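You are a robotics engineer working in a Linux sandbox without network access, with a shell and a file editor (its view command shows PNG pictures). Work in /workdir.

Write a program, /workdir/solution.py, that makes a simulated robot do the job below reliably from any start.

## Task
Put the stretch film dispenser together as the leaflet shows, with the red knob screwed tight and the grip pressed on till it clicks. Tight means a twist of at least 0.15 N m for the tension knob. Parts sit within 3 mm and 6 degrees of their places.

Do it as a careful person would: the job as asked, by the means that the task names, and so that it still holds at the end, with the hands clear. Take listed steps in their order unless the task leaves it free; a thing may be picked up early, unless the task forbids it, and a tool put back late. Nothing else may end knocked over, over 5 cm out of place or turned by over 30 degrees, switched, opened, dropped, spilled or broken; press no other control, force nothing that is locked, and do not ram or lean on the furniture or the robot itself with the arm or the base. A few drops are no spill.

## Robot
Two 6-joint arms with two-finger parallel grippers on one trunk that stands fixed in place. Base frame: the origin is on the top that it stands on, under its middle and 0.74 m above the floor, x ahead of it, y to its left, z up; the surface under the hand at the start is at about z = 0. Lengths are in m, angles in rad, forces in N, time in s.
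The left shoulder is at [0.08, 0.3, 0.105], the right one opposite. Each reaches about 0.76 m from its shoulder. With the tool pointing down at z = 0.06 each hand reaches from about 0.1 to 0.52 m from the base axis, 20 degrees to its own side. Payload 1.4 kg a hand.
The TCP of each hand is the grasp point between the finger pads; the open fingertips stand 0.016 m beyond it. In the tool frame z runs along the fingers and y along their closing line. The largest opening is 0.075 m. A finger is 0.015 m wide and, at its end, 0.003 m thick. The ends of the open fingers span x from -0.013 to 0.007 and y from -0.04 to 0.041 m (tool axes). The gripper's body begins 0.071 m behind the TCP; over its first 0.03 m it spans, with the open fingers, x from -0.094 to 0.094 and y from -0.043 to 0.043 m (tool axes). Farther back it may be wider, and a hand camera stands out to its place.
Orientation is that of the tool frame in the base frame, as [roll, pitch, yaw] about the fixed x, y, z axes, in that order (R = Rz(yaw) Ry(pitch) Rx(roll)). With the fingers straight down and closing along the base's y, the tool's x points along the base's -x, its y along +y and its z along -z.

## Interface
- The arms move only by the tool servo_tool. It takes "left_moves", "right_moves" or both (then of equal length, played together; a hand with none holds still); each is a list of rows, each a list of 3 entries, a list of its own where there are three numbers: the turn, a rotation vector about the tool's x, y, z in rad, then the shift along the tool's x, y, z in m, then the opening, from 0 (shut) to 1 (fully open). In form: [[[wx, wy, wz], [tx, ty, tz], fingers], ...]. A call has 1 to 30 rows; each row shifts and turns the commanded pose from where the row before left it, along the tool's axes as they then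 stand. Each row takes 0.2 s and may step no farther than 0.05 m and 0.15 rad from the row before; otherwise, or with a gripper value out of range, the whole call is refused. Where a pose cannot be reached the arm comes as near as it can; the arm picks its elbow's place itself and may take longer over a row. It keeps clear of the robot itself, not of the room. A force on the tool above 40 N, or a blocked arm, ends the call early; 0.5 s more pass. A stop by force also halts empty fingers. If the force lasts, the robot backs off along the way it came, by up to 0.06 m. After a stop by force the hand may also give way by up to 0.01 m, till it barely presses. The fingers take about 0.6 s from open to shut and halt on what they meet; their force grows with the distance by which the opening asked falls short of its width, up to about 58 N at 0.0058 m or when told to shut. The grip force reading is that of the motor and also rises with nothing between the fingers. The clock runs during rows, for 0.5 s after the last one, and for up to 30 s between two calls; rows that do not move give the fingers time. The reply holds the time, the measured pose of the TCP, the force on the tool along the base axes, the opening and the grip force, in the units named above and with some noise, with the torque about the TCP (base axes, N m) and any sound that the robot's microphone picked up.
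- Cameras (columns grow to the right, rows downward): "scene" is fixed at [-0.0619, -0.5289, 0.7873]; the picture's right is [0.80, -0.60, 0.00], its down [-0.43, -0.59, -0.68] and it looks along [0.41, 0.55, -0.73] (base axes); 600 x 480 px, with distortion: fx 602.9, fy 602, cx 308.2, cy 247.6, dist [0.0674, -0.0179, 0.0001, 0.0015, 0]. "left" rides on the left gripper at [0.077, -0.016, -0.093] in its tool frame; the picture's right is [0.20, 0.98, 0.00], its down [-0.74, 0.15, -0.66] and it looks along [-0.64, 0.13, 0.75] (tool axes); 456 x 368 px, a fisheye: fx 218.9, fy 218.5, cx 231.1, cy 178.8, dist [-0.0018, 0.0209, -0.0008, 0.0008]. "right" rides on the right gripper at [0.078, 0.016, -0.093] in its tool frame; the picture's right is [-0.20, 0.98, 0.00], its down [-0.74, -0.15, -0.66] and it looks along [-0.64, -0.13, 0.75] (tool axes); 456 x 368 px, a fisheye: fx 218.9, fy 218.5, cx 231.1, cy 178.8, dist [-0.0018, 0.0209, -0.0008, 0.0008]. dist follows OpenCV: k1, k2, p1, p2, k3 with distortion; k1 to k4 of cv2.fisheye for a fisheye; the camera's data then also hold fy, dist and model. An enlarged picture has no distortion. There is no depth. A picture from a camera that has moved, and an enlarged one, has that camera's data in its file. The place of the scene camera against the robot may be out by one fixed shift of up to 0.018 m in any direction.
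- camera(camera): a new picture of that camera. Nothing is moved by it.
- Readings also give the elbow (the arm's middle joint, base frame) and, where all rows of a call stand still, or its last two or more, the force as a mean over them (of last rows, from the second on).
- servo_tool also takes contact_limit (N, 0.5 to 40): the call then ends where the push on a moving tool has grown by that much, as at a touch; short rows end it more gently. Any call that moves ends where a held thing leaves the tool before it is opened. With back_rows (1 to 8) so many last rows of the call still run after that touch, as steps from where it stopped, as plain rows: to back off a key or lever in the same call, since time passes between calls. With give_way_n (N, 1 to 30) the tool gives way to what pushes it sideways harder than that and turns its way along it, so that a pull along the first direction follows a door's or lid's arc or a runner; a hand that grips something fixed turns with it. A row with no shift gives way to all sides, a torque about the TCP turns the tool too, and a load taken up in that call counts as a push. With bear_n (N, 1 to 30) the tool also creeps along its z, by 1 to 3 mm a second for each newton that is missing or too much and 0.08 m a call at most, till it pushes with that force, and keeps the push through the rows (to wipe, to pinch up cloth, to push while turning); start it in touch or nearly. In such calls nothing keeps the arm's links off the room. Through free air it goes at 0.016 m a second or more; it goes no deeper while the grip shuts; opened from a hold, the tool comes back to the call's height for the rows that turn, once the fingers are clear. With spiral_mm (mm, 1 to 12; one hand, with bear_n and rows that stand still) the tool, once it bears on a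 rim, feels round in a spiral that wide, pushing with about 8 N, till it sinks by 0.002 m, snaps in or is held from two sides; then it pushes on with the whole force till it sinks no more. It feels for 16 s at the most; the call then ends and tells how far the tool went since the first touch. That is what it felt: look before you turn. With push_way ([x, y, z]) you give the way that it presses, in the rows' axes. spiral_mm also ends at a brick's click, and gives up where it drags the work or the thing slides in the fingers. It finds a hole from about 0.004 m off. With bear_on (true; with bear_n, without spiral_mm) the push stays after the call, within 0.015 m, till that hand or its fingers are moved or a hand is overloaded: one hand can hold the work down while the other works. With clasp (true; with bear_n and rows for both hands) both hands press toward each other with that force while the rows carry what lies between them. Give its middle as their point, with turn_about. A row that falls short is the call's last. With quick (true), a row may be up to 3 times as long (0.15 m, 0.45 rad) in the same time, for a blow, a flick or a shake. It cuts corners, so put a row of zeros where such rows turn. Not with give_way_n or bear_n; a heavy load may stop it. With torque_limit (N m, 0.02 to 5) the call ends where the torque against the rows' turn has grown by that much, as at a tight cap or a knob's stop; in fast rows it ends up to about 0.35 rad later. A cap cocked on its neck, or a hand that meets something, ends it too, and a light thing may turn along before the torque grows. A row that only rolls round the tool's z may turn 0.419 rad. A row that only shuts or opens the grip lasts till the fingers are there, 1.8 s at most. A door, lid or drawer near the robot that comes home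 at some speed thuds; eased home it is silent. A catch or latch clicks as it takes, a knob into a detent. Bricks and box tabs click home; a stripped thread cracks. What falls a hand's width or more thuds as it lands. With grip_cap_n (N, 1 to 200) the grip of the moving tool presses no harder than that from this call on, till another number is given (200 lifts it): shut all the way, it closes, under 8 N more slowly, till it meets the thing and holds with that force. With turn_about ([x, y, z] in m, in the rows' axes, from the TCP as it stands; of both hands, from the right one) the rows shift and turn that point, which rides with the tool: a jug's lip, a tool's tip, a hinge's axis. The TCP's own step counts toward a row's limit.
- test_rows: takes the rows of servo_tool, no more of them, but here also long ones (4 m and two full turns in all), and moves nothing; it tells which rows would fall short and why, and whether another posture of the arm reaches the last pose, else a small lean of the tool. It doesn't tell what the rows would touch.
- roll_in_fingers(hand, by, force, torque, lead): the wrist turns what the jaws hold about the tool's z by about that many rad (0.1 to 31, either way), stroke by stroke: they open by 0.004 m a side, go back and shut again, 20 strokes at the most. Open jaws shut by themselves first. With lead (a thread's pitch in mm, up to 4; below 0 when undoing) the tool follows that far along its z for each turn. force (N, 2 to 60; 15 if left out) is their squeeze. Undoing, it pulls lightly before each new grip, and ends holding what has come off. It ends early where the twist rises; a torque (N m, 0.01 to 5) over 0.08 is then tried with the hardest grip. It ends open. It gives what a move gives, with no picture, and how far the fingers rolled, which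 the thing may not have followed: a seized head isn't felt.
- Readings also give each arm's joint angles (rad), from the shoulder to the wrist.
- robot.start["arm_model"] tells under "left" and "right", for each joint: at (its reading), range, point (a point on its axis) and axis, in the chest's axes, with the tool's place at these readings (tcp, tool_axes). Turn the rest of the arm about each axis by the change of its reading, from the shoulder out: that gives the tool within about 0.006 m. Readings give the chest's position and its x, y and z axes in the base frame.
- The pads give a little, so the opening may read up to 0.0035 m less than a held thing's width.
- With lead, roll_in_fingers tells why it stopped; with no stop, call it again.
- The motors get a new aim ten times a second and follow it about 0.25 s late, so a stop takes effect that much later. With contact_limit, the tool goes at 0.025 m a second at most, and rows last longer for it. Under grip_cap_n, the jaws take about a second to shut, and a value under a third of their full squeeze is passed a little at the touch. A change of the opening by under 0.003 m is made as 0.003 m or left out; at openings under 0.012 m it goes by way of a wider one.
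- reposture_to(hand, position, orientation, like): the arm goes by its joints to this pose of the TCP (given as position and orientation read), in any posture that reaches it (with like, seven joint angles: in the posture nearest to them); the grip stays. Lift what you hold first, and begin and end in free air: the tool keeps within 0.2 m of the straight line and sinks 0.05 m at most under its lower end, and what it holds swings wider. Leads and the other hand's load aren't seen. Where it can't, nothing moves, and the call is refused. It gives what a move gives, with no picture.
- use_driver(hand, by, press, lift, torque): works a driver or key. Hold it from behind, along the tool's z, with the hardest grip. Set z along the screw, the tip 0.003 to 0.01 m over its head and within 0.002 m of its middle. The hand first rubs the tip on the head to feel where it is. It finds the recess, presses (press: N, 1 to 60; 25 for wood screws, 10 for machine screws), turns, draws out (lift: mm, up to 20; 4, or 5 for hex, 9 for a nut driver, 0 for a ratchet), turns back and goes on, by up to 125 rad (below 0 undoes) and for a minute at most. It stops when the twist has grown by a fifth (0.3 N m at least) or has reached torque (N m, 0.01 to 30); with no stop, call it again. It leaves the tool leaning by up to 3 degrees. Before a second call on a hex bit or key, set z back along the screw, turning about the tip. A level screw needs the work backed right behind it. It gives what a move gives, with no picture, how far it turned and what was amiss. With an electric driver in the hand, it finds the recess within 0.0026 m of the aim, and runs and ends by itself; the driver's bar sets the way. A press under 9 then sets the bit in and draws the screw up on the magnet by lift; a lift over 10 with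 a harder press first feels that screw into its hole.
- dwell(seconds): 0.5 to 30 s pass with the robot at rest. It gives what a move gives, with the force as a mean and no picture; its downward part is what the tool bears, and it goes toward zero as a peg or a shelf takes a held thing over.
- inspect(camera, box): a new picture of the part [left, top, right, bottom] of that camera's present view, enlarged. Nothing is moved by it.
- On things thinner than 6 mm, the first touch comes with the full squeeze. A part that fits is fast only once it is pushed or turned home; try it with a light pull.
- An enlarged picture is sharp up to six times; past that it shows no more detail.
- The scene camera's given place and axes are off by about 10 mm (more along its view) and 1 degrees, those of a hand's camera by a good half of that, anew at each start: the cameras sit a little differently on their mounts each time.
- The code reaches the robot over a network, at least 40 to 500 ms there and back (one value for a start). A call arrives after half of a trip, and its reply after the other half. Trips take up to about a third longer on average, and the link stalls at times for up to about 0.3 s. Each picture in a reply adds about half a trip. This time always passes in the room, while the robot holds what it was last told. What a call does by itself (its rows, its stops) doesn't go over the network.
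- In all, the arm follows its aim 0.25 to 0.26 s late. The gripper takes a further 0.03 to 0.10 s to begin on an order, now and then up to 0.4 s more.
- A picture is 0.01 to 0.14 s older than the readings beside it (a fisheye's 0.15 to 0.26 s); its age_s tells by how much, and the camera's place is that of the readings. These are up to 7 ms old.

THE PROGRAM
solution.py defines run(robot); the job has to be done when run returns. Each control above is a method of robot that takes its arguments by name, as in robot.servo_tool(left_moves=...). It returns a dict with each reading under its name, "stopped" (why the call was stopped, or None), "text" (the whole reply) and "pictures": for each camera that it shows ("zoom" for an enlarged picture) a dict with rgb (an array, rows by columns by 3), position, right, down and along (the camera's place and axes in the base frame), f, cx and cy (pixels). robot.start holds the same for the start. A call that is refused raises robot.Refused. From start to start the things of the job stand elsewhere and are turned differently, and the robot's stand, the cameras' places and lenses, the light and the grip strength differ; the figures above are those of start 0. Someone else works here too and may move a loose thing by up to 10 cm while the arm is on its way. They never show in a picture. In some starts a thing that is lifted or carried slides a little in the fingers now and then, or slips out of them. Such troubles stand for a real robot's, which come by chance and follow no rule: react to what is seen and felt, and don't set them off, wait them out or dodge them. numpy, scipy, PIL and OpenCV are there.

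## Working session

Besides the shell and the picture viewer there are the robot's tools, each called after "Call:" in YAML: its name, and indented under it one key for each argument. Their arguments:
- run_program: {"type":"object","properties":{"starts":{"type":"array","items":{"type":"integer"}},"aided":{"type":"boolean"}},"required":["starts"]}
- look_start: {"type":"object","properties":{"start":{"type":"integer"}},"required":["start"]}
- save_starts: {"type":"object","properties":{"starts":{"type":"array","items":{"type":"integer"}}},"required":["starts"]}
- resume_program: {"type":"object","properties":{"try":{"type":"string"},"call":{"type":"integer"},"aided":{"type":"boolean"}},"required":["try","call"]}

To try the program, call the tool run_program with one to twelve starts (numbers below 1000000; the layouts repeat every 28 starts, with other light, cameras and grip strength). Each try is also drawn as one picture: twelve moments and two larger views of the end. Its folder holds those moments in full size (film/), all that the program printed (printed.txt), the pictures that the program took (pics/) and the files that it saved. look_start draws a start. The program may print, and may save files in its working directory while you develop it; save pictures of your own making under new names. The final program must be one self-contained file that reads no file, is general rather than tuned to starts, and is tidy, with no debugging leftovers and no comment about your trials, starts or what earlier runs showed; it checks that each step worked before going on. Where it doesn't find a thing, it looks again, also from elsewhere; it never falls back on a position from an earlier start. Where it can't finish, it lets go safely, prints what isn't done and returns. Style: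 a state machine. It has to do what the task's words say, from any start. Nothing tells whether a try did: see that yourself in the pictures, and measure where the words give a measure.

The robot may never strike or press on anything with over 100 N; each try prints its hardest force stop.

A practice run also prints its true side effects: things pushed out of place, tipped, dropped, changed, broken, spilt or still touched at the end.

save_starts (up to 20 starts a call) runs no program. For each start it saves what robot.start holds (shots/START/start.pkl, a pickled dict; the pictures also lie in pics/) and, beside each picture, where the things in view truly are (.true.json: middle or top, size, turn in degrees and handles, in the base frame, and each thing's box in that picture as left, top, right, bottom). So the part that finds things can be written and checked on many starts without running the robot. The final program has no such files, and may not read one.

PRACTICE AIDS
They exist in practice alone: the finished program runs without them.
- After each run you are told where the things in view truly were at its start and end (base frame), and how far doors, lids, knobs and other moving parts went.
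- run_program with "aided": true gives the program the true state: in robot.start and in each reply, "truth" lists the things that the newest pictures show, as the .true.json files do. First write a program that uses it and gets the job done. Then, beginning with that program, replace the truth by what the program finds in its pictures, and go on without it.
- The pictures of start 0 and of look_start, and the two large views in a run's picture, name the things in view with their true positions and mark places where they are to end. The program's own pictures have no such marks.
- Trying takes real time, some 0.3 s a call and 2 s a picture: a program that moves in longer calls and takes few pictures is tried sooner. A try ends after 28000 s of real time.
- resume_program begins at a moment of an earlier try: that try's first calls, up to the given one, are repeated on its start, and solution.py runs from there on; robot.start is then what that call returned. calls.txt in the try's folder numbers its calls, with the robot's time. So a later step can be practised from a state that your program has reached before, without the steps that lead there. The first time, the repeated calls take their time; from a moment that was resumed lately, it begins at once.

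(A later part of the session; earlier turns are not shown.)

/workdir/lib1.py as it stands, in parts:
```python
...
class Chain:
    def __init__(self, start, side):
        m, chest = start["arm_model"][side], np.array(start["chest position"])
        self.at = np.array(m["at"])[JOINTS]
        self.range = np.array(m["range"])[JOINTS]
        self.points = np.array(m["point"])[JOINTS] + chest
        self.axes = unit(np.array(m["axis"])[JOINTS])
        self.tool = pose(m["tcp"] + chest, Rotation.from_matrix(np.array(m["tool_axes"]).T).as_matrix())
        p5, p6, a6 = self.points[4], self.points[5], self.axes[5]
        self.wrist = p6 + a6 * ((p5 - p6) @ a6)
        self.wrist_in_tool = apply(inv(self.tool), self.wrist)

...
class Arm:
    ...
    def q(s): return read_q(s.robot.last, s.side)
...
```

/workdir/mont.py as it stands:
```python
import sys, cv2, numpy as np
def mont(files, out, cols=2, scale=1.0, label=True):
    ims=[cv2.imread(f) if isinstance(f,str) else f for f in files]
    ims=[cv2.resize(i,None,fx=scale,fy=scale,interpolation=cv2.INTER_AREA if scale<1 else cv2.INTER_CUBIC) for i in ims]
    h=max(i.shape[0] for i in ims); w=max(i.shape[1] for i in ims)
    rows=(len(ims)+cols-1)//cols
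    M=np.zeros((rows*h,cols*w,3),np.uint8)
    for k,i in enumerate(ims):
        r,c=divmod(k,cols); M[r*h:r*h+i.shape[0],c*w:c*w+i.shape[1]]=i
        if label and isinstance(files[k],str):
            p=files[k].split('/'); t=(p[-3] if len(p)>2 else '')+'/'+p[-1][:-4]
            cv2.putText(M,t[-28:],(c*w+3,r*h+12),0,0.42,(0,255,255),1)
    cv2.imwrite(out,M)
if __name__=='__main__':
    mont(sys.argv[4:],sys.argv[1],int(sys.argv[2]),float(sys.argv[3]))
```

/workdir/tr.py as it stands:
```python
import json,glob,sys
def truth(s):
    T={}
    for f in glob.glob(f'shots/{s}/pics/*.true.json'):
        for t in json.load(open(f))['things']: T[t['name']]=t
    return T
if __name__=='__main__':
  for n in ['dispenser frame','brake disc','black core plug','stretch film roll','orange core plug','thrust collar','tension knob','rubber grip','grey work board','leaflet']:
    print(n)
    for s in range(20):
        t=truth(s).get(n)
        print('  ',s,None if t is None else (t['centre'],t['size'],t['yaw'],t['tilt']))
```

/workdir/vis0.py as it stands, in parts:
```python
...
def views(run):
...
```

View /workdir/v/a.png

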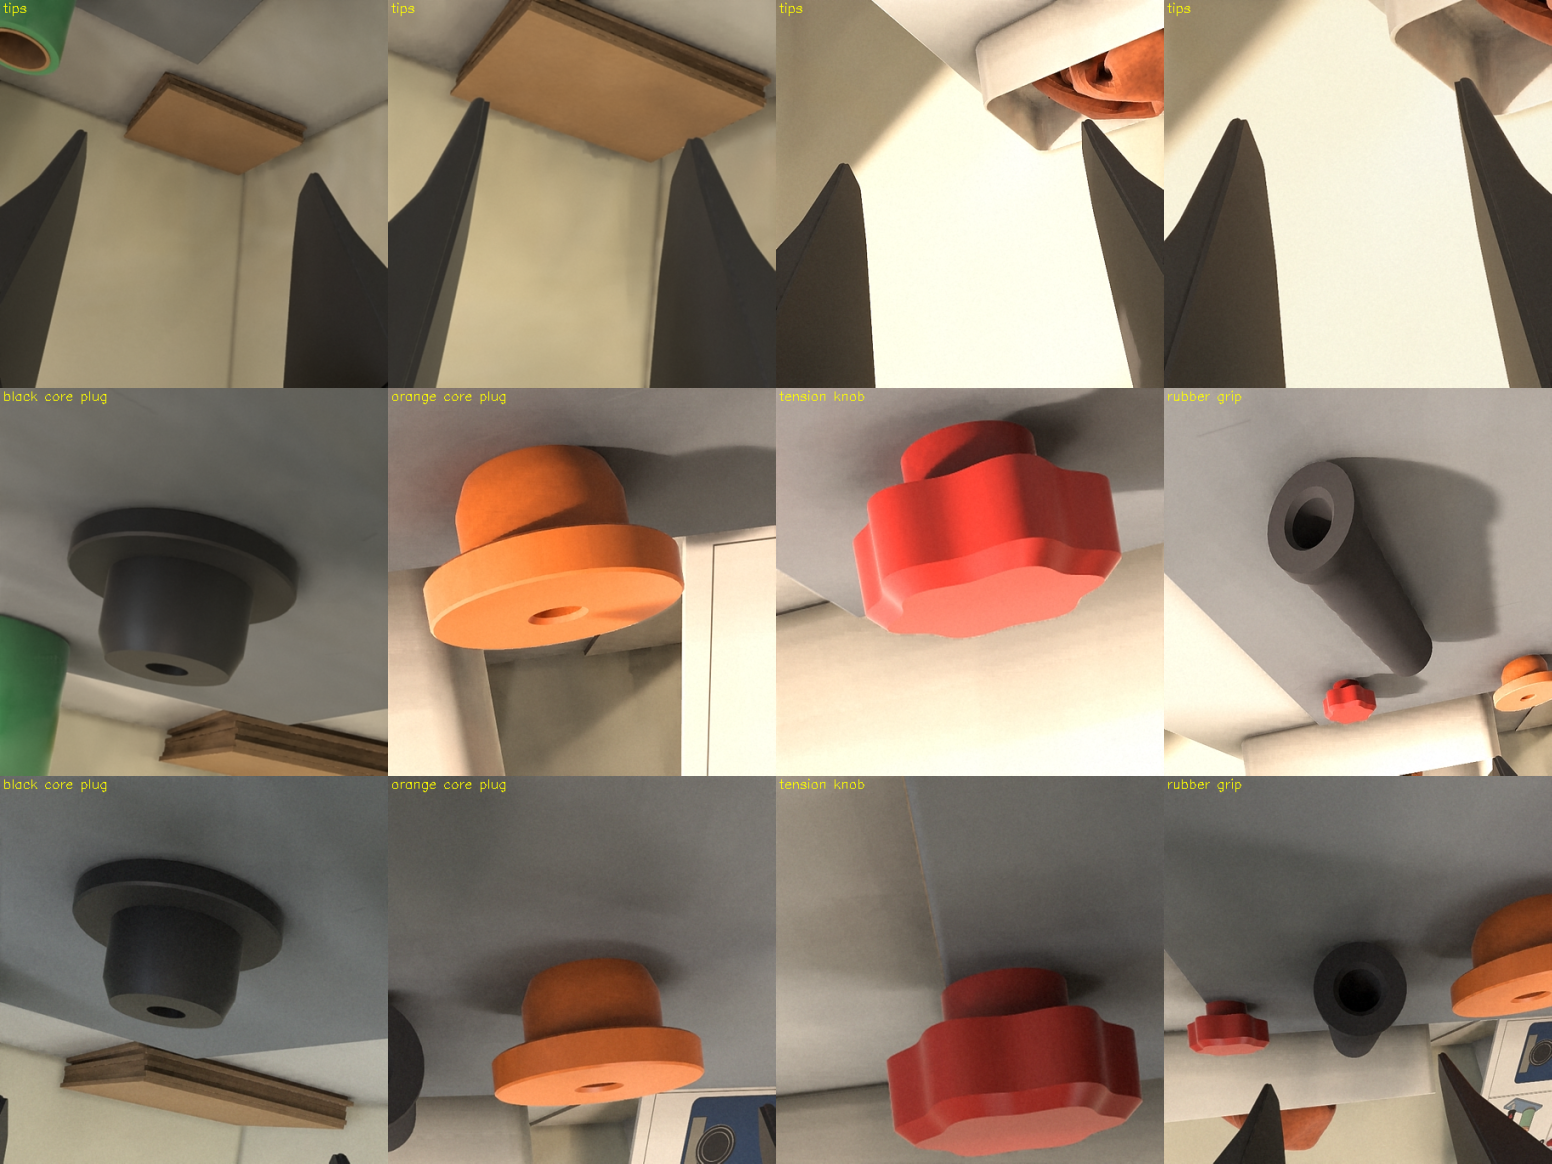

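```bash
cd /workdir; python3 - <<'EOF'
import json,pickle,numpy as np,cv2
from mont import mont
def chroma(rgb):
    f=np.log(rgb.astype(np.float32)+12)
    c=np.dstack([(f[...,0]-f[...,1])/np.sqrt(2),(f[...,0]+f[...,1]-2*f[...,2])/np.sqrt(6)])
    flat=c.reshape(-1,2)[(f.mean(2)>4).ravel()]
    w=np.median(flat,0)
    return c-w,f.mean(2),w
S={}
for s in range(20):
    st=pickle.load(open(f'shots/{s}/start.pkl','rb'))
    for cam in('scene','left','right'):
        rgb=st['pictures'][cam]['rgb']; c,l,w=chroma(rgb)
        S.setdefault('white',[]).append(np.r_[w,0,0])
        for t in json.load(open(f'shots/{s}/pics/000_{cam}.true.json'))['things']:
            if 'box' not in t or t['name'] not in('brake disc','stretch film roll','orange core plug','thrust collar','tension knob','dispenser frame','black core plug','rubber grip'): continue
            x0,y0,x1,y1=t['box']
            if min(x0,y0)<0 or x1>rgb.shape[1] or y1>rgb.shape[0]: continue
            cc=c[y0:y1,x0:x1].reshape(-1,2); ll=l[y0:y1,x0:x1].ravel(); sat=np.linalg.norm(cc,axis=1)
            if 'black' in t['name'] or 'grip' in t['name']: m=ll<np.percentile(ll,40)
            else: m=sat>np.percentile(sat,60)
            v=np.median(cc[m],0); ring=l[max(0,y0-15):y1+15,max(0,x0-15):x1+15]
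            S.setdefault(t['name'],[]).append([np.degrees(np.arctan2(v[1],v[0])),np.linalg.norm(v),np.median(ll[m])-np.percentile(ring,60),np.median(ll[m])])
np.set_printoptions(precision=2,suppress=True,linewidth=160)
for k,v in S.items():
    v=np.array(v); print(k,len(v)); print(np.percentile(v,[0,10,25,50,75,90,100],axis=0).T)
EOF
```

```text
white 60
[[-0.03  0.    0.02  0.03  0.05  0.06  0.09]
 [-0.03  0.03  0.06  0.09  0.11  0.12  0.21]
 [ 0.    0.    0.    0.    0.    0.    0.  ]
 [ 0.    0.    0.    0.    0.    0.    0.  ]]
brake disc 33
[[52.64 57.44 58.08 58.81 59.23 59.59 60.98]
 [ 0.35  0.43  0.45  0.46  0.48  0.49  0.5 ]
 [-0.18 -0.16 -0.15 -0.12 -0.09 -0.05 -0.02]
 [ 4.42  4.57  4.65  4.71  4.76  4.81  5.06]]
black core plug 38
[[-153.15 -132.28 -107.68  -98.57  -67.92   18.06   90.  ]
 [   0.      0.01    0.01    0.02    0.03    0.04    0.08]
 [  -1.09   -0.98   -0.89   -0.77   -0.67   -0.61   -0.48]
 [   3.5     3.74    3.81    3.86    4.      4.1     4.28]]
stretch film roll 39
[[-179.89   91.95  168.64  171.79  173.45  174.76  178.34]
 [   0.06    0.25    0.32    0.37    0.39    0.4     0.41]
 [  -0.61   -0.29   -0.23   -0.16   -0.07   -0.04    0.06]
 [   4.14    4.36    4.38    4.52    4.59    4.64    4.73]]
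orange core plug 38
[[56.93 58.67 60.45 61.   61.57 61.71 64.07]
 [ 0.54  0.6   0.74  0.83  0.85  0.89  0.9 ]
 [-0.2  -0.04 -0.01  0.03  0.07  0.11  0.61]
 [ 4.63  4.67  4.75  4.82  4.94  5.04  5.11]]
thrust collar 32
[[75.61 76.7  77.36 77.87 78.32 78.53 79.03]
 [ 0.64  0.74  0.78  0.81  0.87  0.88  0.93]
 [-0.66 -0.53 -0.41 -0.34 -0.27 -0.23 -0.15]
 [ 4.16  4.31  4.46  4.56  4.62  4.75  4.84]]
rubber grip 35
[[-97.32 -90.25 -75.31 -59.73 -12.87  19.55  54.06]
 [  0.01   0.01   0.02   0.02   0.03   0.05   0.1 ]
 [ -1.04  -0.95  -0.87  -0.63  -0.58  -0.52  -0.46]
 [  3.77   3.92   4.02   4.07   4.14   4.18   4.3 ]]
dispenser frame 21
[[-120.79 -119.02 -118.46 -117.72 -117.22 -116.92 -112.45]
 [   0.26    0.45    0.45    0.47    0.49    0.51    0.54]
 [  -0.28   -0.26   -0.2    -0.19   -0.17   -0.15   -0.14]
 [   4.48    4.56    4.58    4.66    4.74    4.77    4.86]]
tension knob 33
[[30.48 33.27 33.77 34.49 35.26 35.77 37.04]
 [ 0.74  0.79  0.82  0.85  0.88  0.94  1.  ]
 [-0.43 -0.33 -0.28 -0.24 -0.16 -0.13 -0.02]
 [ 4.32  4.35  4.43  4.52  4.63  4.66  4.76]]
```

```bash
cd /workdir; mkdir -p src; cat > src/a_geom.py <<'EOF'
import cv2
import numpy as np
from scipy.optimize import least_squares
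from scipy.spatial.transform import Rotation

# ---------------------------------------------------------------- geometry

X, Y, Z = np.eye(3)
DEG = np.pi / 180
MM = 0.001


def unit(v):
    v = np.asarray(v, float)
    return v / (np.linalg.norm(v, axis=-1, keepdims=True) + 1e-12)


def norm(v):
    return np.linalg.norm(v, axis=-1)


def rot(w):
    return cv2.Rodrigues(np.asarray(w, float))[0]


def rotvec(R):
    return Rotation.from_matrix(R[:3, :3]).as_rotvec()


def swing(a, b):
    """The least rotation that takes direction a to direction b."""
    axis = np.cross(a, b)
    return rot(unit(axis) * np.arctan2(norm(axis), np.dot(a, b)))


def pose(p=(0, 0, 0), R=None):
    T = np.eye(4)
    T[:3, 3] = p
    if R is not None:
        T[:3, :3] = R
    return T


def inv(T):
    return pose(-T[:3, :3].T @ T[:3, 3], T[:3, :3].T)


def apply(T, points):
    return np.asarray(points) @ T[:3, :3].T + T[:3, 3]


def twist(x):
    return pose(x[:3], rot(x[3:6]))


def untwist(T):
    return np.r_[T[:3, 3], rotvec(T)]


def turn_about(point, R):
    return pose(point - R @ point, R)


def wrap(a):
    return (a + np.pi) % (2 * np.pi) - np.pi


def heading(v):
    return np.arctan2(v[1], v[0])


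def level(yaw):
    return np.array([np.cos(yaw), np.sin(yaw), 0.0])


def angle_about(axis, a, b):
    a, b = a - axis * (a @ axis), b - axis * (b @ axis)
    return np.arctan2(axis @ np.cross(a, b), a @ b)


def tool_axes(yaw, tilt):
    """Fingers down with the camera behind them, swung by tilt toward the heading yaw."""
    return rot(Z * yaw) @ rot(-Y * tilt) @ np.diag([-1.0, 1.0, -1.0])


def lathe(profile, centre=(0, 0), n=48):
    """The corners of a convex turned body; (radius, height) pairs and centre are in mm."""
    a = np.arange(n) * 2 * np.pi / n
    return MM * np.vstack([np.c_[centre[0] + r * np.cos(a), centre[1] + r * np.sin(a), np.full(n, z)]
                           for r, z in profile])


def box(xs, ys, zs):
    return np.array([[x, y, z] for x in xs for y in ys for z in zs], float)


EOF
cat > src/c_vision.py <<'EOF'
# ---------------------------------------------------------------- pictures

class View:
    """One picture with its lens. Points are in the camera's axes."""

    def __init__(self, data):
        self.rgb = data["rgb"]
        self.size = np.array(self.rgb.shape[1::-1])
        axes = np.array([data["right"], data["down"], data["along"]]).T
        self.given = pose(data["position"], Rotation.from_matrix(axes).as_matrix())
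        self.f = np.array([data["f"], data.get("fy", data["f"])])
        self.centre = np.array([data["cx"], data["cy"]])
        self.dist = np.array(data.get("dist", np.zeros(5)), float)
        self.fisheye = data.get("model") == "fisheye"
        self.smooth = cv2.GaussianBlur(self.rgb.astype(np.float32), (0, 0), 0.8) + 12
        self.log = np.log(self.smooth)
        self.light = self.log.mean(axis=2)
        chroma = self.log @ CHROMA.T
        grey = (norm(chroma) < 0.2) & (self.light > 3.8) & (self.light < 5.4)
        self.chroma = chroma - (np.median(chroma[grey], axis=0) if grey.sum() > 100 else 0)

    def project(self, P):
        k = self.dist
        if self.fisheye:
            r = norm(P[:, :2]) + 1e-12
            t = np.arctan2(r, P[:, 2])
            t = t * (1 + k[0] * t ** 2 + k[1] * t ** 4 + k[2] * t ** 6 + k[3] * t ** 8)
            return P[:, :2] * (t / r)[:, None] * self.f + self.centre
        x, y = (P[:, :2] / np.maximum(P[:, 2:], 0.003)).T
        r2 = np.minimum(x * x + y * y, 2.0)
        g = 1 + k[0] * r2 + k[1] * r2 ** 2 + k[4] * r2 ** 3
        return np.c_[x * g + 2 * k[2] * x * y + k[3] * (r2 + 2 * x * x),
                     y * g + k[2] * (r2 + 2 * y * y) + 2 * k[3] * x * y] * self.f + self.centre

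    def rays(self, uv):
        K = np.array([[self.f[0], 0, self.centre[0]], [0, self.f[1], self.centre[1]], [0, 0, 1]])
        undo = cv2.fisheye.undistortPoints if self.fisheye else cv2.undistortPoints
        xy = undo(np.asarray(uv, float).reshape(-1, 1, 2), K, self.dist).reshape(-1, 2)
        return unit(np.c_[xy, np.ones(len(xy))])

    def shows(self, uv, margin=3):
        return ((uv > margin) & (uv < self.size - 1 - margin)).all(axis=1)

    def mask(self, bodies, grow=0):
        """The pixels that these convex bodies fill."""
        out = np.zeros(self.light.shape, np.uint8)
        for body in bodies:
            if body[:, 2].max() > 0.01:
                uv = self.project(body)
                cv2.fillConvexPoly(out, np.round(np.clip(uv[hull(uv)], -2e4, 2e4) * 8).astype(np.int32), 1, shift=3)
        return cv2.dilate(out, np.ones((2 * grow + 1,) * 2, np.uint8)) > 0

    def strength(self, tone):
        """How strongly each pixel has this tone."""
        if tone == "dark":
            return np.where(norm(self.chroma) < 0.2, -self.light, -9)
        hue, spread = HUES[tone]
        off = wrap(np.arctan2(self.chroma[..., 1], self.chroma[..., 0]) - hue * DEG)
        return norm(self.chroma) * (np.abs(off) < spread * DEG)


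def hull(uv):
    return cv2.convexHull(uv.astype(np.float32), returnPoints=False)[:, 0]


def within(polygon, points, margin):
    side = np.roll(polygon, -1, axis=0) - polygon
    out = unit(np.c_[side[:, 1], -side[:, 0]])
    return (points @ out.T - (out * polygon).sum(axis=1)).max(axis=1) < margin


def bodies_of(shape, T):
    return [apply(T, body) for _, body in shape]


def outline(view, shape, T, hidden):
    """Points along the visible outline of a shape: (tone, shape points, pixels, outward normals) a body.

    Bodies of one tone merge, later bodies cover earlier ones, and one without a tone only covers."""
    placed = bodies_of(shape, T)
    flat = [view.project(P) for P in placed]
    hulls = [hull(uv) for uv in flat]
    found = []
    for k, ((tone, body), P, uv, a) in enumerate(zip(shape, placed, flat, hulls)):
        if tone is None or len(a) < 3:
            continue
        b = np.roll(a, -1)
        side = uv[b] - uv[a]
        ends = np.r_[0, np.cumsum(norm(side))]
        s = np.arange(2, ends[-1], max(4, ends[-1] / 3000))
        i = np.searchsorted(ends, s) - 1
        t = ((s - ends[i]) / (ends[i + 1] - ends[i]))[:, None]
        pixels = uv[a[i]] + side[i] * t
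        t = t * P[a[i], 2:] / (t * P[a[i], 2:] + (1 - t) * P[b[i], 2:])
        points = body[a[i]] * (1 - t) + body[b[i]] * t
        keep = view.shows(pixels) & (apply(T, points)[:, 2] > 0.02)
        keep[keep] = ~hidden[tuple(pixels[keep].astype(int).T[::-1])]
        for j, (other, _) in enumerate(shape):
            if j != k and (j > k or other == tone) and keep.any() and len(hulls[j]) > 2:
                keep[keep] = ~within(flat[j][hulls[j]], pixels[keep], -0.3 if other == tone else 3)
        if keep.any():
            found.append((tone, points[keep], pixels[keep], unit(np.c_[side[i, 1], -side[i, 0]])[keep]))
    return found


def find_edges(view, tone, pixels, normals, reach):
    """How far along each normal the edge of a thing of this tone lies, and how clear it is (0 to 1)."""
    s = np.arange(-reach - 4, reach + 4.1, 0.5)
    along = np.c_[-normals[:, 1], normals[:, 0]]
    grids = [((pixels + along * a)[:, None] + normals[:, None] * s[:, None]).astype(np.float32) for a in (-1.5, 0, 1.5)]
    colour = np.mean([cv2.remap(view.smooth, g[..., 0], g[..., 1], cv2.INTER_LINEAR, borderMode=cv2.BORDER_REPLICATE)
                      for g in grids], axis=0)
    drop = np.log(np.roll(colour, 2, axis=1) / np.roll(colour, -2, axis=1)) / 2
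    if tone == "steel":
        score = 0.5 * norm(drop)
    elif tone == "dark":
        score = -drop.mean(axis=2)
    else:
        score = drop @ (level(HUES[tone][0] * DEG)[:2] @ CHROMA)
    peak = (score > np.roll(score, 1, axis=1)) & (score >= np.roll(score, -1, axis=1)) & (np.abs(s) <= reach)
    best = np.argmax(np.minimum(score, 0.04 + 0.25 * score) * peak * np.exp(-0.8 * (s / reach) ** 2), axis=1)
    rows = np.arange(len(pixels))
    clear = np.clip((score[rows, best] - 0.008) / 0.022, 0, 1) * peak[rows, best]
    near = np.clip(best[:, None] + np.arange(-5, 6), 0, len(s) - 1)
    patch = colour[rows[:, None], near]
    slope = np.maximum((np.diff(patch, axis=1) * unit(patch[:, -1] - patch[:, 0])[:, None]).sum(axis=2), 0) ** 2
    return s[best] + slope @ np.arange(-2.25, 2.3, 0.5) / (slope.sum(axis=1) + 1e-9), clear


class Fit:
    """A shape's pose T in the camera's axes, found by laying its outline on the edges in the views.

    leeway holds how far it may be from `expected` along and about its own axes; cover holds bodies in front of it.
    support is the share of the visible outline that lies on edges."""

    def __init__(self, views, shape, expected, leeway, cover=(), start=None, reach=0.02):
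        self.T = expected if start is None else start
        self.support, self.shares, self.points = 0.0, {}, 0
        hidden = [view.mask(cover, 2 + int(0.012 * view.f[0])) for view in views]
        x = untwist(inv(expected) @ self.T)
        for share in (1, 0.7, 0.5, 0.3, 0.2, 0.1, 0, 0):
            rows = []
            for view, mask in zip(views, hidden):
                span = int(max(3, reach * share * view.f[0]))
                for tone, points, pixels, normals in outline(view, shape, self.T, mask):
                    off, clear = find_edges(view, tone, pixels, normals, span)
                    flat = [view.project(apply(expected @ twist(x + d), points)) for d in np.r_[np.eye(6), np.zeros((1, 6))] * 1e-6]
                    slopes = np.array([((uv - flat[6]) * normals).sum(axis=1) for uv in flat[:6]]).T * 1e6
                    rows.append((slopes, off, clear, np.full(len(off), max(0.9, span / 4)), np.full(len(off), tone)))
            if sum(len(row[1]) for row in rows) < 12:
                return
            J, off, clear, width, tones = (np.concatenate(column) for column in zip(*rows))
            step, stiff = np.zeros(6), np.diag(1 / np.square(leeway))
            for slack in (3, 2, 1.5, 1, 1, 1):
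                weight = clear / (1 + ((off - J @ step) / (width * slack)) ** 2) ** 2 / 4
                self.information = J.T @ (J * weight[:, None]) + stiff
                step = np.linalg.solve(self.information, J.T @ (weight * off) - stiff @ x)
            x = x + step
            self.T = expected @ twist(x)
        on_edge = (np.abs(off - J @ step) < 1.5) & (clear > 0.3)
        self.support, self.points = on_edge.mean(), int(on_edge.sum())
        self.shares = {tone: on_edge[tones == tone].mean() for tone in set(tones)}


def slide_onto(view, shape, tone, T, cover, reach):
    """Turn a pose about the camera, by up to reach, to where the shape's bodies of this tone best cover it."""
    inner = view.mask(bodies_of([part for part in shape if part[0] == tone], T))
    if not inner.any():
        return T
    value, hidden = view.strength(tone), view.mask(cover)
    if tone == "dark":
        value = np.clip((value - np.percentile(value[~hidden], 40) - 0.3) * 5, -1, 1)
    else:
        value = np.clip((value - 0.22) * 8, -1, 1)
    value[hidden] = 0
    rim = cv2.dilate(inner.astype(np.uint8), np.ones((17, 17), np.uint8)) > 0
    r = int(reach * view.f[0]) + 1
    match = cv2.matchTemplate(np.pad(value.astype(np.float32), r), (2.0 * inner - rim).astype(np.float32), cv2.TM_CCORR)
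    shift = np.array(np.unravel_index(match.argmax(), match.shape))[::-1] - r
    middle = np.argwhere(inner).mean(axis=0)[::-1]
    return pose(R=swing(*view.rays([middle, middle + shift]))) @ T


def patches(view, tone, hidden):
    """Connected patches of a tone, cut at several strengths, as masks."""
    value = view.strength(tone)
    cuts = np.arange(-4.9, -3.2, 0.13) if tone == "dark" else (0.14, 0.22, 0.32, 0.48)
    for cut in cuts:
        mask = cv2.morphologyEx(((value > cut) & ~hidden).astype(np.uint8), cv2.MORPH_OPEN, np.ones((2, 2), np.uint8))
        for contour in cv2.findContours(mask, cv2.RETR_EXTERNAL, cv2.CHAIN_APPROX_NONE)[0]:
            if 25 < cv2.contourArea(contour) < 0.6 * mask.size:
                yield cv2.drawContours(np.zeros_like(mask), [contour], -1, 1, -1) > 0


EOF
cat > src/b_shapes0.py <<'EOF'
CHROMA = np.array([[1, -1, 0] / np.sqrt(2), [1, 1, -2] / np.sqrt(6)], np.float32)
HUES = {"blue": (-118, 25), "brown": (59, 12), "green": (172, 28), "orange": (60, 12), "brass": (78, 9), "red": (34, 12)}
EOF
cat > dims.py <<'EOF'
import pickle,sys
exec(open('src/a_geom.py').read()+open('src/b_shapes0.py').read()+open('src/c_vision.py').read())
np.set_printoptions(precision=2,suppress=True,linewidth=160)
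from mont import mont
import tr
def rp(r,side): return pose(r[side+'_position'],Rotation.from_euler('xyz',r[side+'_orientation']).as_matrix())
def ring(d,t): R,h,c=d; return [(t,lathe([(R-c,0),(R,c),(R,h-c),(R-c,h)]))]
def plug(d): R,h,c,rb,zb,rt,H=d; return [('dark',lathe([(R-c,0),(R,c),(R,h-c),(R-c,h)])),('dark',lathe([(rb,h),(rb,zb),(rt,H)]))]
def orange(d): R,h,c,rb,zb,rt,H=d; return [('orange',lathe([(rt,0),(rb,zb),(rb,H-h)])),('orange',lathe([(R-c,H-h),(R,H-h+c),(R,H-c),(R-c,H)]))]
def knob(d):
    R,rl,rc,z0,z1,H,c,rh=d
    return [('red',lathe([(rh-.5,0),(rh,.5),(rh,z0)])),('red',lathe([(rc,z0),(rc,z1),(rc-c,H)]))]+[('red',lathe([(rl,z0),(rl,z1),(rl-c,H)],(R-rl)*level(k*np.pi/3),24)) for k in range(6)]
def grip(d):
    R,zf,zt,rb,H,c=d
    return [('dark',lathe([(R,0),(R,zf),(rb,zt)])),('dark',lathe([(rb,zt),(rb,H-c),(rb-c,H)]))]
def finger(d,w):
    xf,zt,xb,xs,zs,t0,zk,tk,tb,gap,xk,zz=d
    out=[]
    for s in(-1,1):
        f=lambda L:MM*np.array([[x,s*(w*500+gap+y),z] for x,z,t in L for y in(0,t)])
        xm=xs+(xk-xs)*(zk-zs)/(zz-zs)
        out+=[('dark',f([(xf,zt,t0),(xb,zt,t0),(xs,zs,t0),(xf,zk,tk),(xm,zk,t0)])),('dark',f([(xf,zk,tk),(xm,zk,t0),(xk,zz,t0),(xf,zz,tb)]))]
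    return out
MODELS={'brake disc':(lambda d:ring(d,'brown'),[22,9,.7],[0]),'thrust collar':(lambda d:ring(d,'brass'),[15,9,.8],[0]),'stretch film roll':(lambda d:ring(d,'green'),[28,100,1],[1]),
 'black core plug':(plug,[29,5,.6,18.5,21,16.5,27],[0]),'orange core plug':(orange,[28,9,.7,18.5,6,16,29],[0]),'tension knob':(knob,[21.5,7,18,9,22,25,2.5,11],[0]),'rubber grip':(grip,[18,8,13,15.7,110,1.5],[4]),
 'tips':(finger,[7,16,-6,-13,12,3,-3,6,15,0,-50,-25],[0,1,9])}
def draw(view,shape,T,hidden=None):
    im=np.ascontiguousarray(view.rgb[:,:,::-1]).copy()
    for tone,P,uv,n in outline(view,shape,T,np.zeros(view.light.shape,bool) if hidden is None else hidden):
        off,cl=find_edges(view,tone,uv,n,3)
        for p,o,c in zip(uv,off,cl): cv2.circle(im,tuple((p*4).astype(int)),3,(0,255,0) if abs(o)<1.5 and c>.3 else (0,0,255),-1,cv2.LINE_AA,2)
    return im
def refine(make,d,fixed,obs,rounds=6):
    d=np.array(d,float); d0=d.copy(); n=len(d)
    for rnd in range(rounds):
        A=np.zeros((n,n)); b=np.zeros(n)
        for o in obs:
            mk=lambda d:make(d,*o.get('args',()))
            sh=mk(d); f=Fit([o['view']],sh,o['exp'],o['lee'],o.get('cover',()),o['T'],0.02 if rnd<2 else 0.008); o['T']=f.T; o['f']=f; v=o['view']
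            if f.support<0.4: continue
            hid=v.mask(o.get('cover',()),12); O=outline(v,sh,f.T,hid); uv=np.vstack([q[2] for q in O]); N=np.vstack([q[3] for q in O]); P=np.vstack([q[1] for q in O])
            E=[find_edges(v,q[0],q[2],q[3],10 if rnd<3 else 4) for q in O]; off=np.concatenate([e[0] for e in E]); w=np.sqrt(np.concatenate([e[1] for e in E])/(1+(off/(4 if rnd<3 else 1.2))**2)**2/4)
            def supp(shape,T):
                U=[v.project(B) for B in bodies_of(shape,T)]; return np.array([(u@N.T).max(0)-(uv*N).sum(1) for u in U])
            s0=supp(sh,f.T); k=np.abs(s0).argmin(0); r=np.arange(len(k))
            Jd=np.array([(supp(mk(d+e*.01),f.T)-s0)[k,r]/.01 for e in np.eye(n)]).T*w[:,None]
            Jp=np.array([(supp(sh,f.T@twist(e*1e-6))-s0)[k,r]/1e-6 for e in np.eye(6)]).T*w[:,None]
            G=np.linalg.inv(Jp.T@Jp+np.diag(1/np.square(o['lee']))); xp=untwist(inv(o['exp'])@f.T)/np.square(o['lee'])
            A+=Jd.T@Jd-Jd.T@Jp@G@Jp.T@Jd; b+=Jd.T@(off*w)-Jd.T@Jp@G@(Jp.T@(off*w)-xp)
        pri=np.ones(n)*0.3; pri[fixed]=1e9
        d+=np.linalg.solve(A+np.diag(pri+2),b-pri*(d-d0))
    return d
if __name__=='__main__':
  ims=[]
  for name in sys.argv[1:] or MODELS:
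    make,d,fixed=MODELS[name]; obs=[]
    for run in('006_start0','006_start4','006_start8','007_start4','007_start13'):
        D=pickle.load(open(f'runs/{run}/log.pkl','rb'))
        for l in D['log']:
            if l['tag']!=name or l['call']!='inspect': continue
            v=View(l['r']['pictures']['zoom']); side=l['kw']['camera']; tool=inv(v.given)@rp(l['state'],side)
            if name=='tips':
                w=l['state'][side+'_grip_width']; sh=make(d,w); T=slide_onto(v,sh,'dark',tool,[],0.1)
                obs.append(dict(view=v,exp=tool,T=T,lee=[.004]*3+[.01]*3,args=(w,))); continue
            t={t['name']:t for t in D['start']['truth']}[name]; c=np.array(t['centre']); sh=make(d); best=None
            cover=[apply(tool,B) for _,B in finger(MODELS['tips'][1],.075)]
            for yaw in (range(0,60,15) if 'knob' in name else range(0,360,15) if 'grip' in name else [0]):
                W=pose(c,rot(Z*yaw*DEG)@rot(Y*np.pi/2))@pose([0,0,-.055]) if 'grip' in name else pose([c[0],c[1],.012],rot(Z*yaw*DEG))
                E=inv(v.given)@W; T=slide_onto(v,sh,sh[0][0],E,cover,0.3); lee=[.03]*3+[.06,.06,.3]
                T=pose(T[:3,3]+T[:3,:3]@sh[0][1].mean(0)-E[:3,:3]@sh[0][1].mean(0),E[:3,:3]); E=T
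                if 'grip' in name: lee=[.03]*3+[.15,.06,.01]
                f=Fit([v],sh,E,lee,cover,T,0.04)
                if best is None or f.support>best[0].support: best=(f,E,lee)
            obs.append(dict(view=v,exp=best[1],T=best[0].T,lee=best[2],cover=cover))
    d=refine(make,d,fixed,obs); print(name,d,np.array([o['f'].support for o in obs]))
    if name=='tips':
        for o in obs: x=untwist(inv(o['exp'])@o['T']); print(x[:3]*1e3,x[3:]/DEG)
    ims+=[draw(o['view'],make(d,*o.get('args',())),o['T']) for o in (obs[-2:] if name in('tips','rubber grip','tension knob','black core plug') else obs[-1:])]
  mont(ims,'v/a.png',4,0.85)
EOF
time python3 dims.py
```

```text
brake disc [22.    9.05  0.58] [1. 1. 1.]
thrust collar [15.    9.03  0.75] [0.92 0.94]
stretch film roll [ 28.28 100.     1.34] [0.85 0.9  0.57]
black core plug [29.    5.49  0.21 18.63 20.63 16.02 26.84] [0.96 0.98 0.99 0.97 0.98]
orange core plug [28.    8.82  0.57 18.6   5.94 16.06 28.92] [0.98 0.93 0.99 0.97 0.99]
tension knob [21.5   7.43 18.39 10.11 21.67 24.94  2.97 11.07] [0.89 0.85 0.83 0.9  0.89]
rubber grip [ 18.38   6.44  12.26  15.72 110.     2.25] [0.96 0.99 0.51 0.9  0.53]
tips [  7.    16.    -6.   -11.17   9.11   2.94  -4.35   6.17  14.97  -0.   -49.16 -30.3 ] [0.43 0.59 0.43 0.58 0.42 0.55 0.38 0.56]
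[-0.72  0.22 -2.29] [-0.09 -0.06 -0.  ]
[-0.52  0.2  -1.87] [-0.52  0.08  0.28]
[ 4.58  0.25 -4.71] [ 0.27  0.01 -0.27]
[ 4.92  0.12 -4.56] [ 0.38 -0.3   0.19]
[-2.73 -3.09  3.81] [-0.04 -0.06  0.21]
[-2.37 -3.45  3.64] [-0.34 -0.06 -0.19]
[-12.18   0.94   2.39] [-0.08 -0.41 -0.07]
[-13.3    0.57   7.97] [ 0.62 -0.3   0.07]
real	0m30.241s
user	0m29.352s
sys	0m0.853s
```

View /workdir/v/a.png

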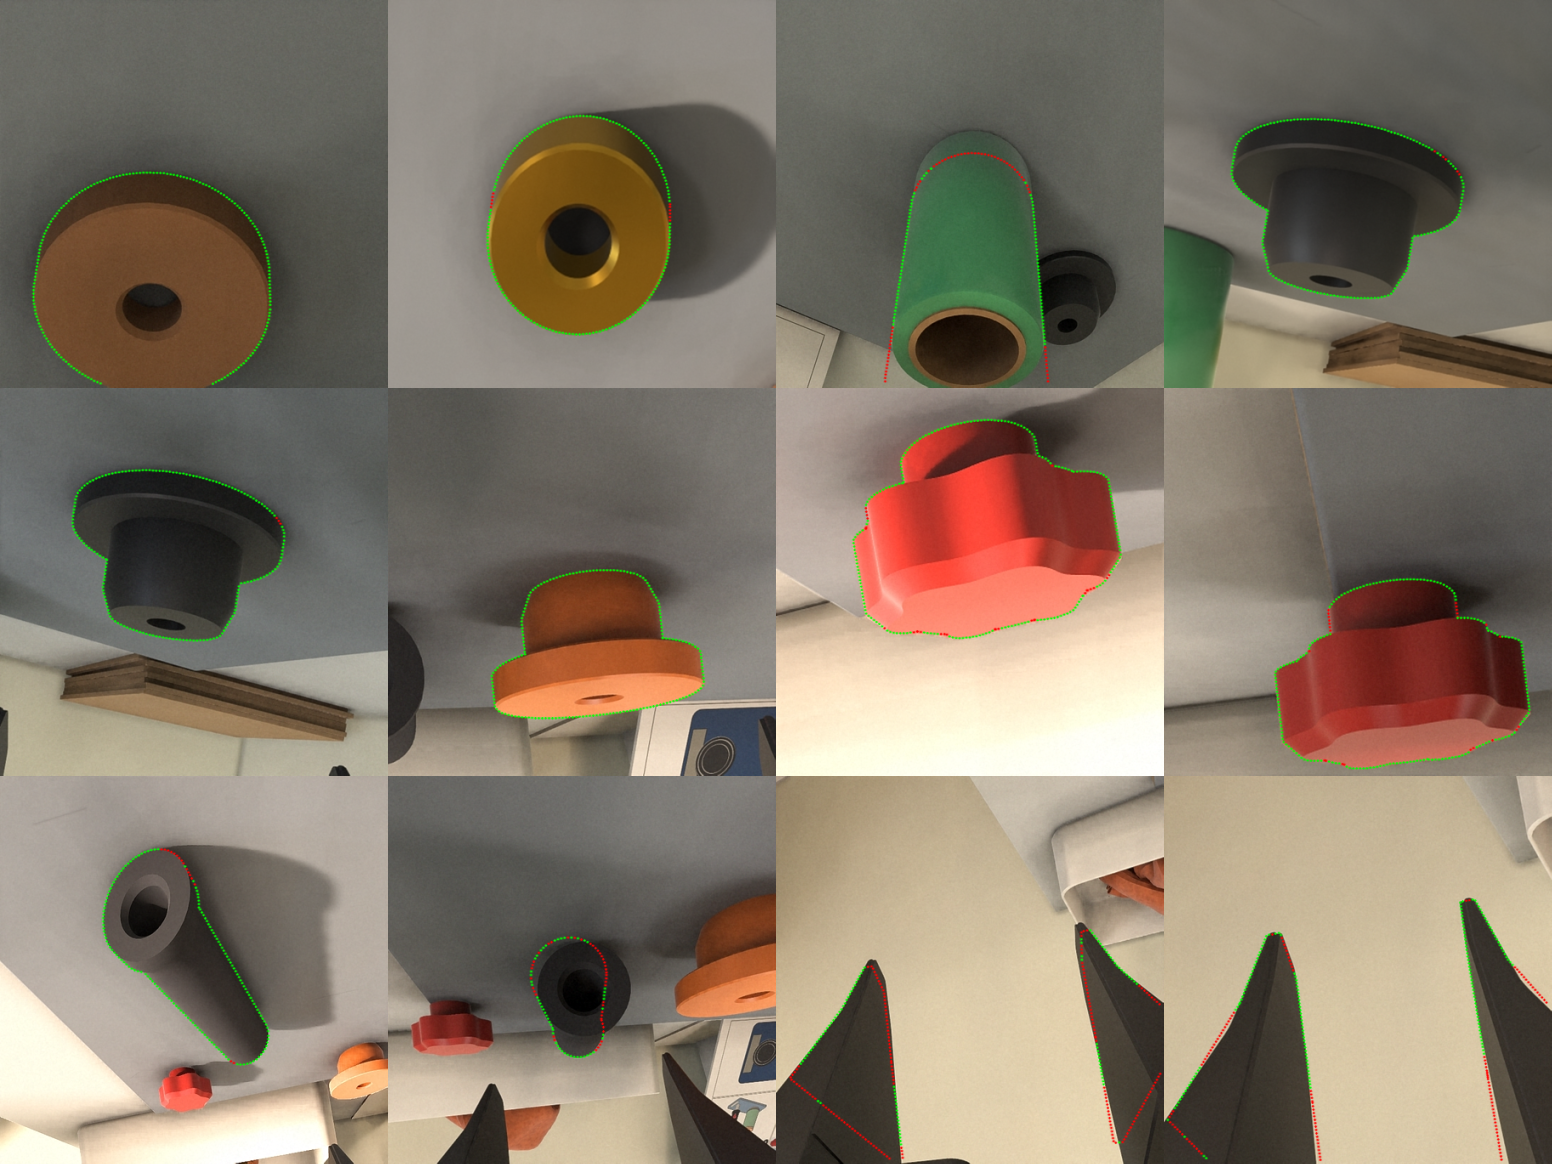

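```bash
cd /workdir && ls && ls src runs && wc -l src/* lib1.py dims.py
```

```text
V.pkl
cam0.py
dims.py
em.py
kin0.py
lib0.py
lib1.py
mont.py
pics
runs
shots
show.py
solution.py
src
start0
tr.py
v
vis0.py
runs:
001_start0
004_start0
005_start0
006_start0
006_start4
006_start8
007_start13
007_start4

src:
a_geom.py
b_shapes0.py
c_vision.py
   96 src/a_geom.py
    2 src/b_shapes0.py
  194 src/c_vision.py
  171 lib1.py
   79 dims.py
  542 total
```

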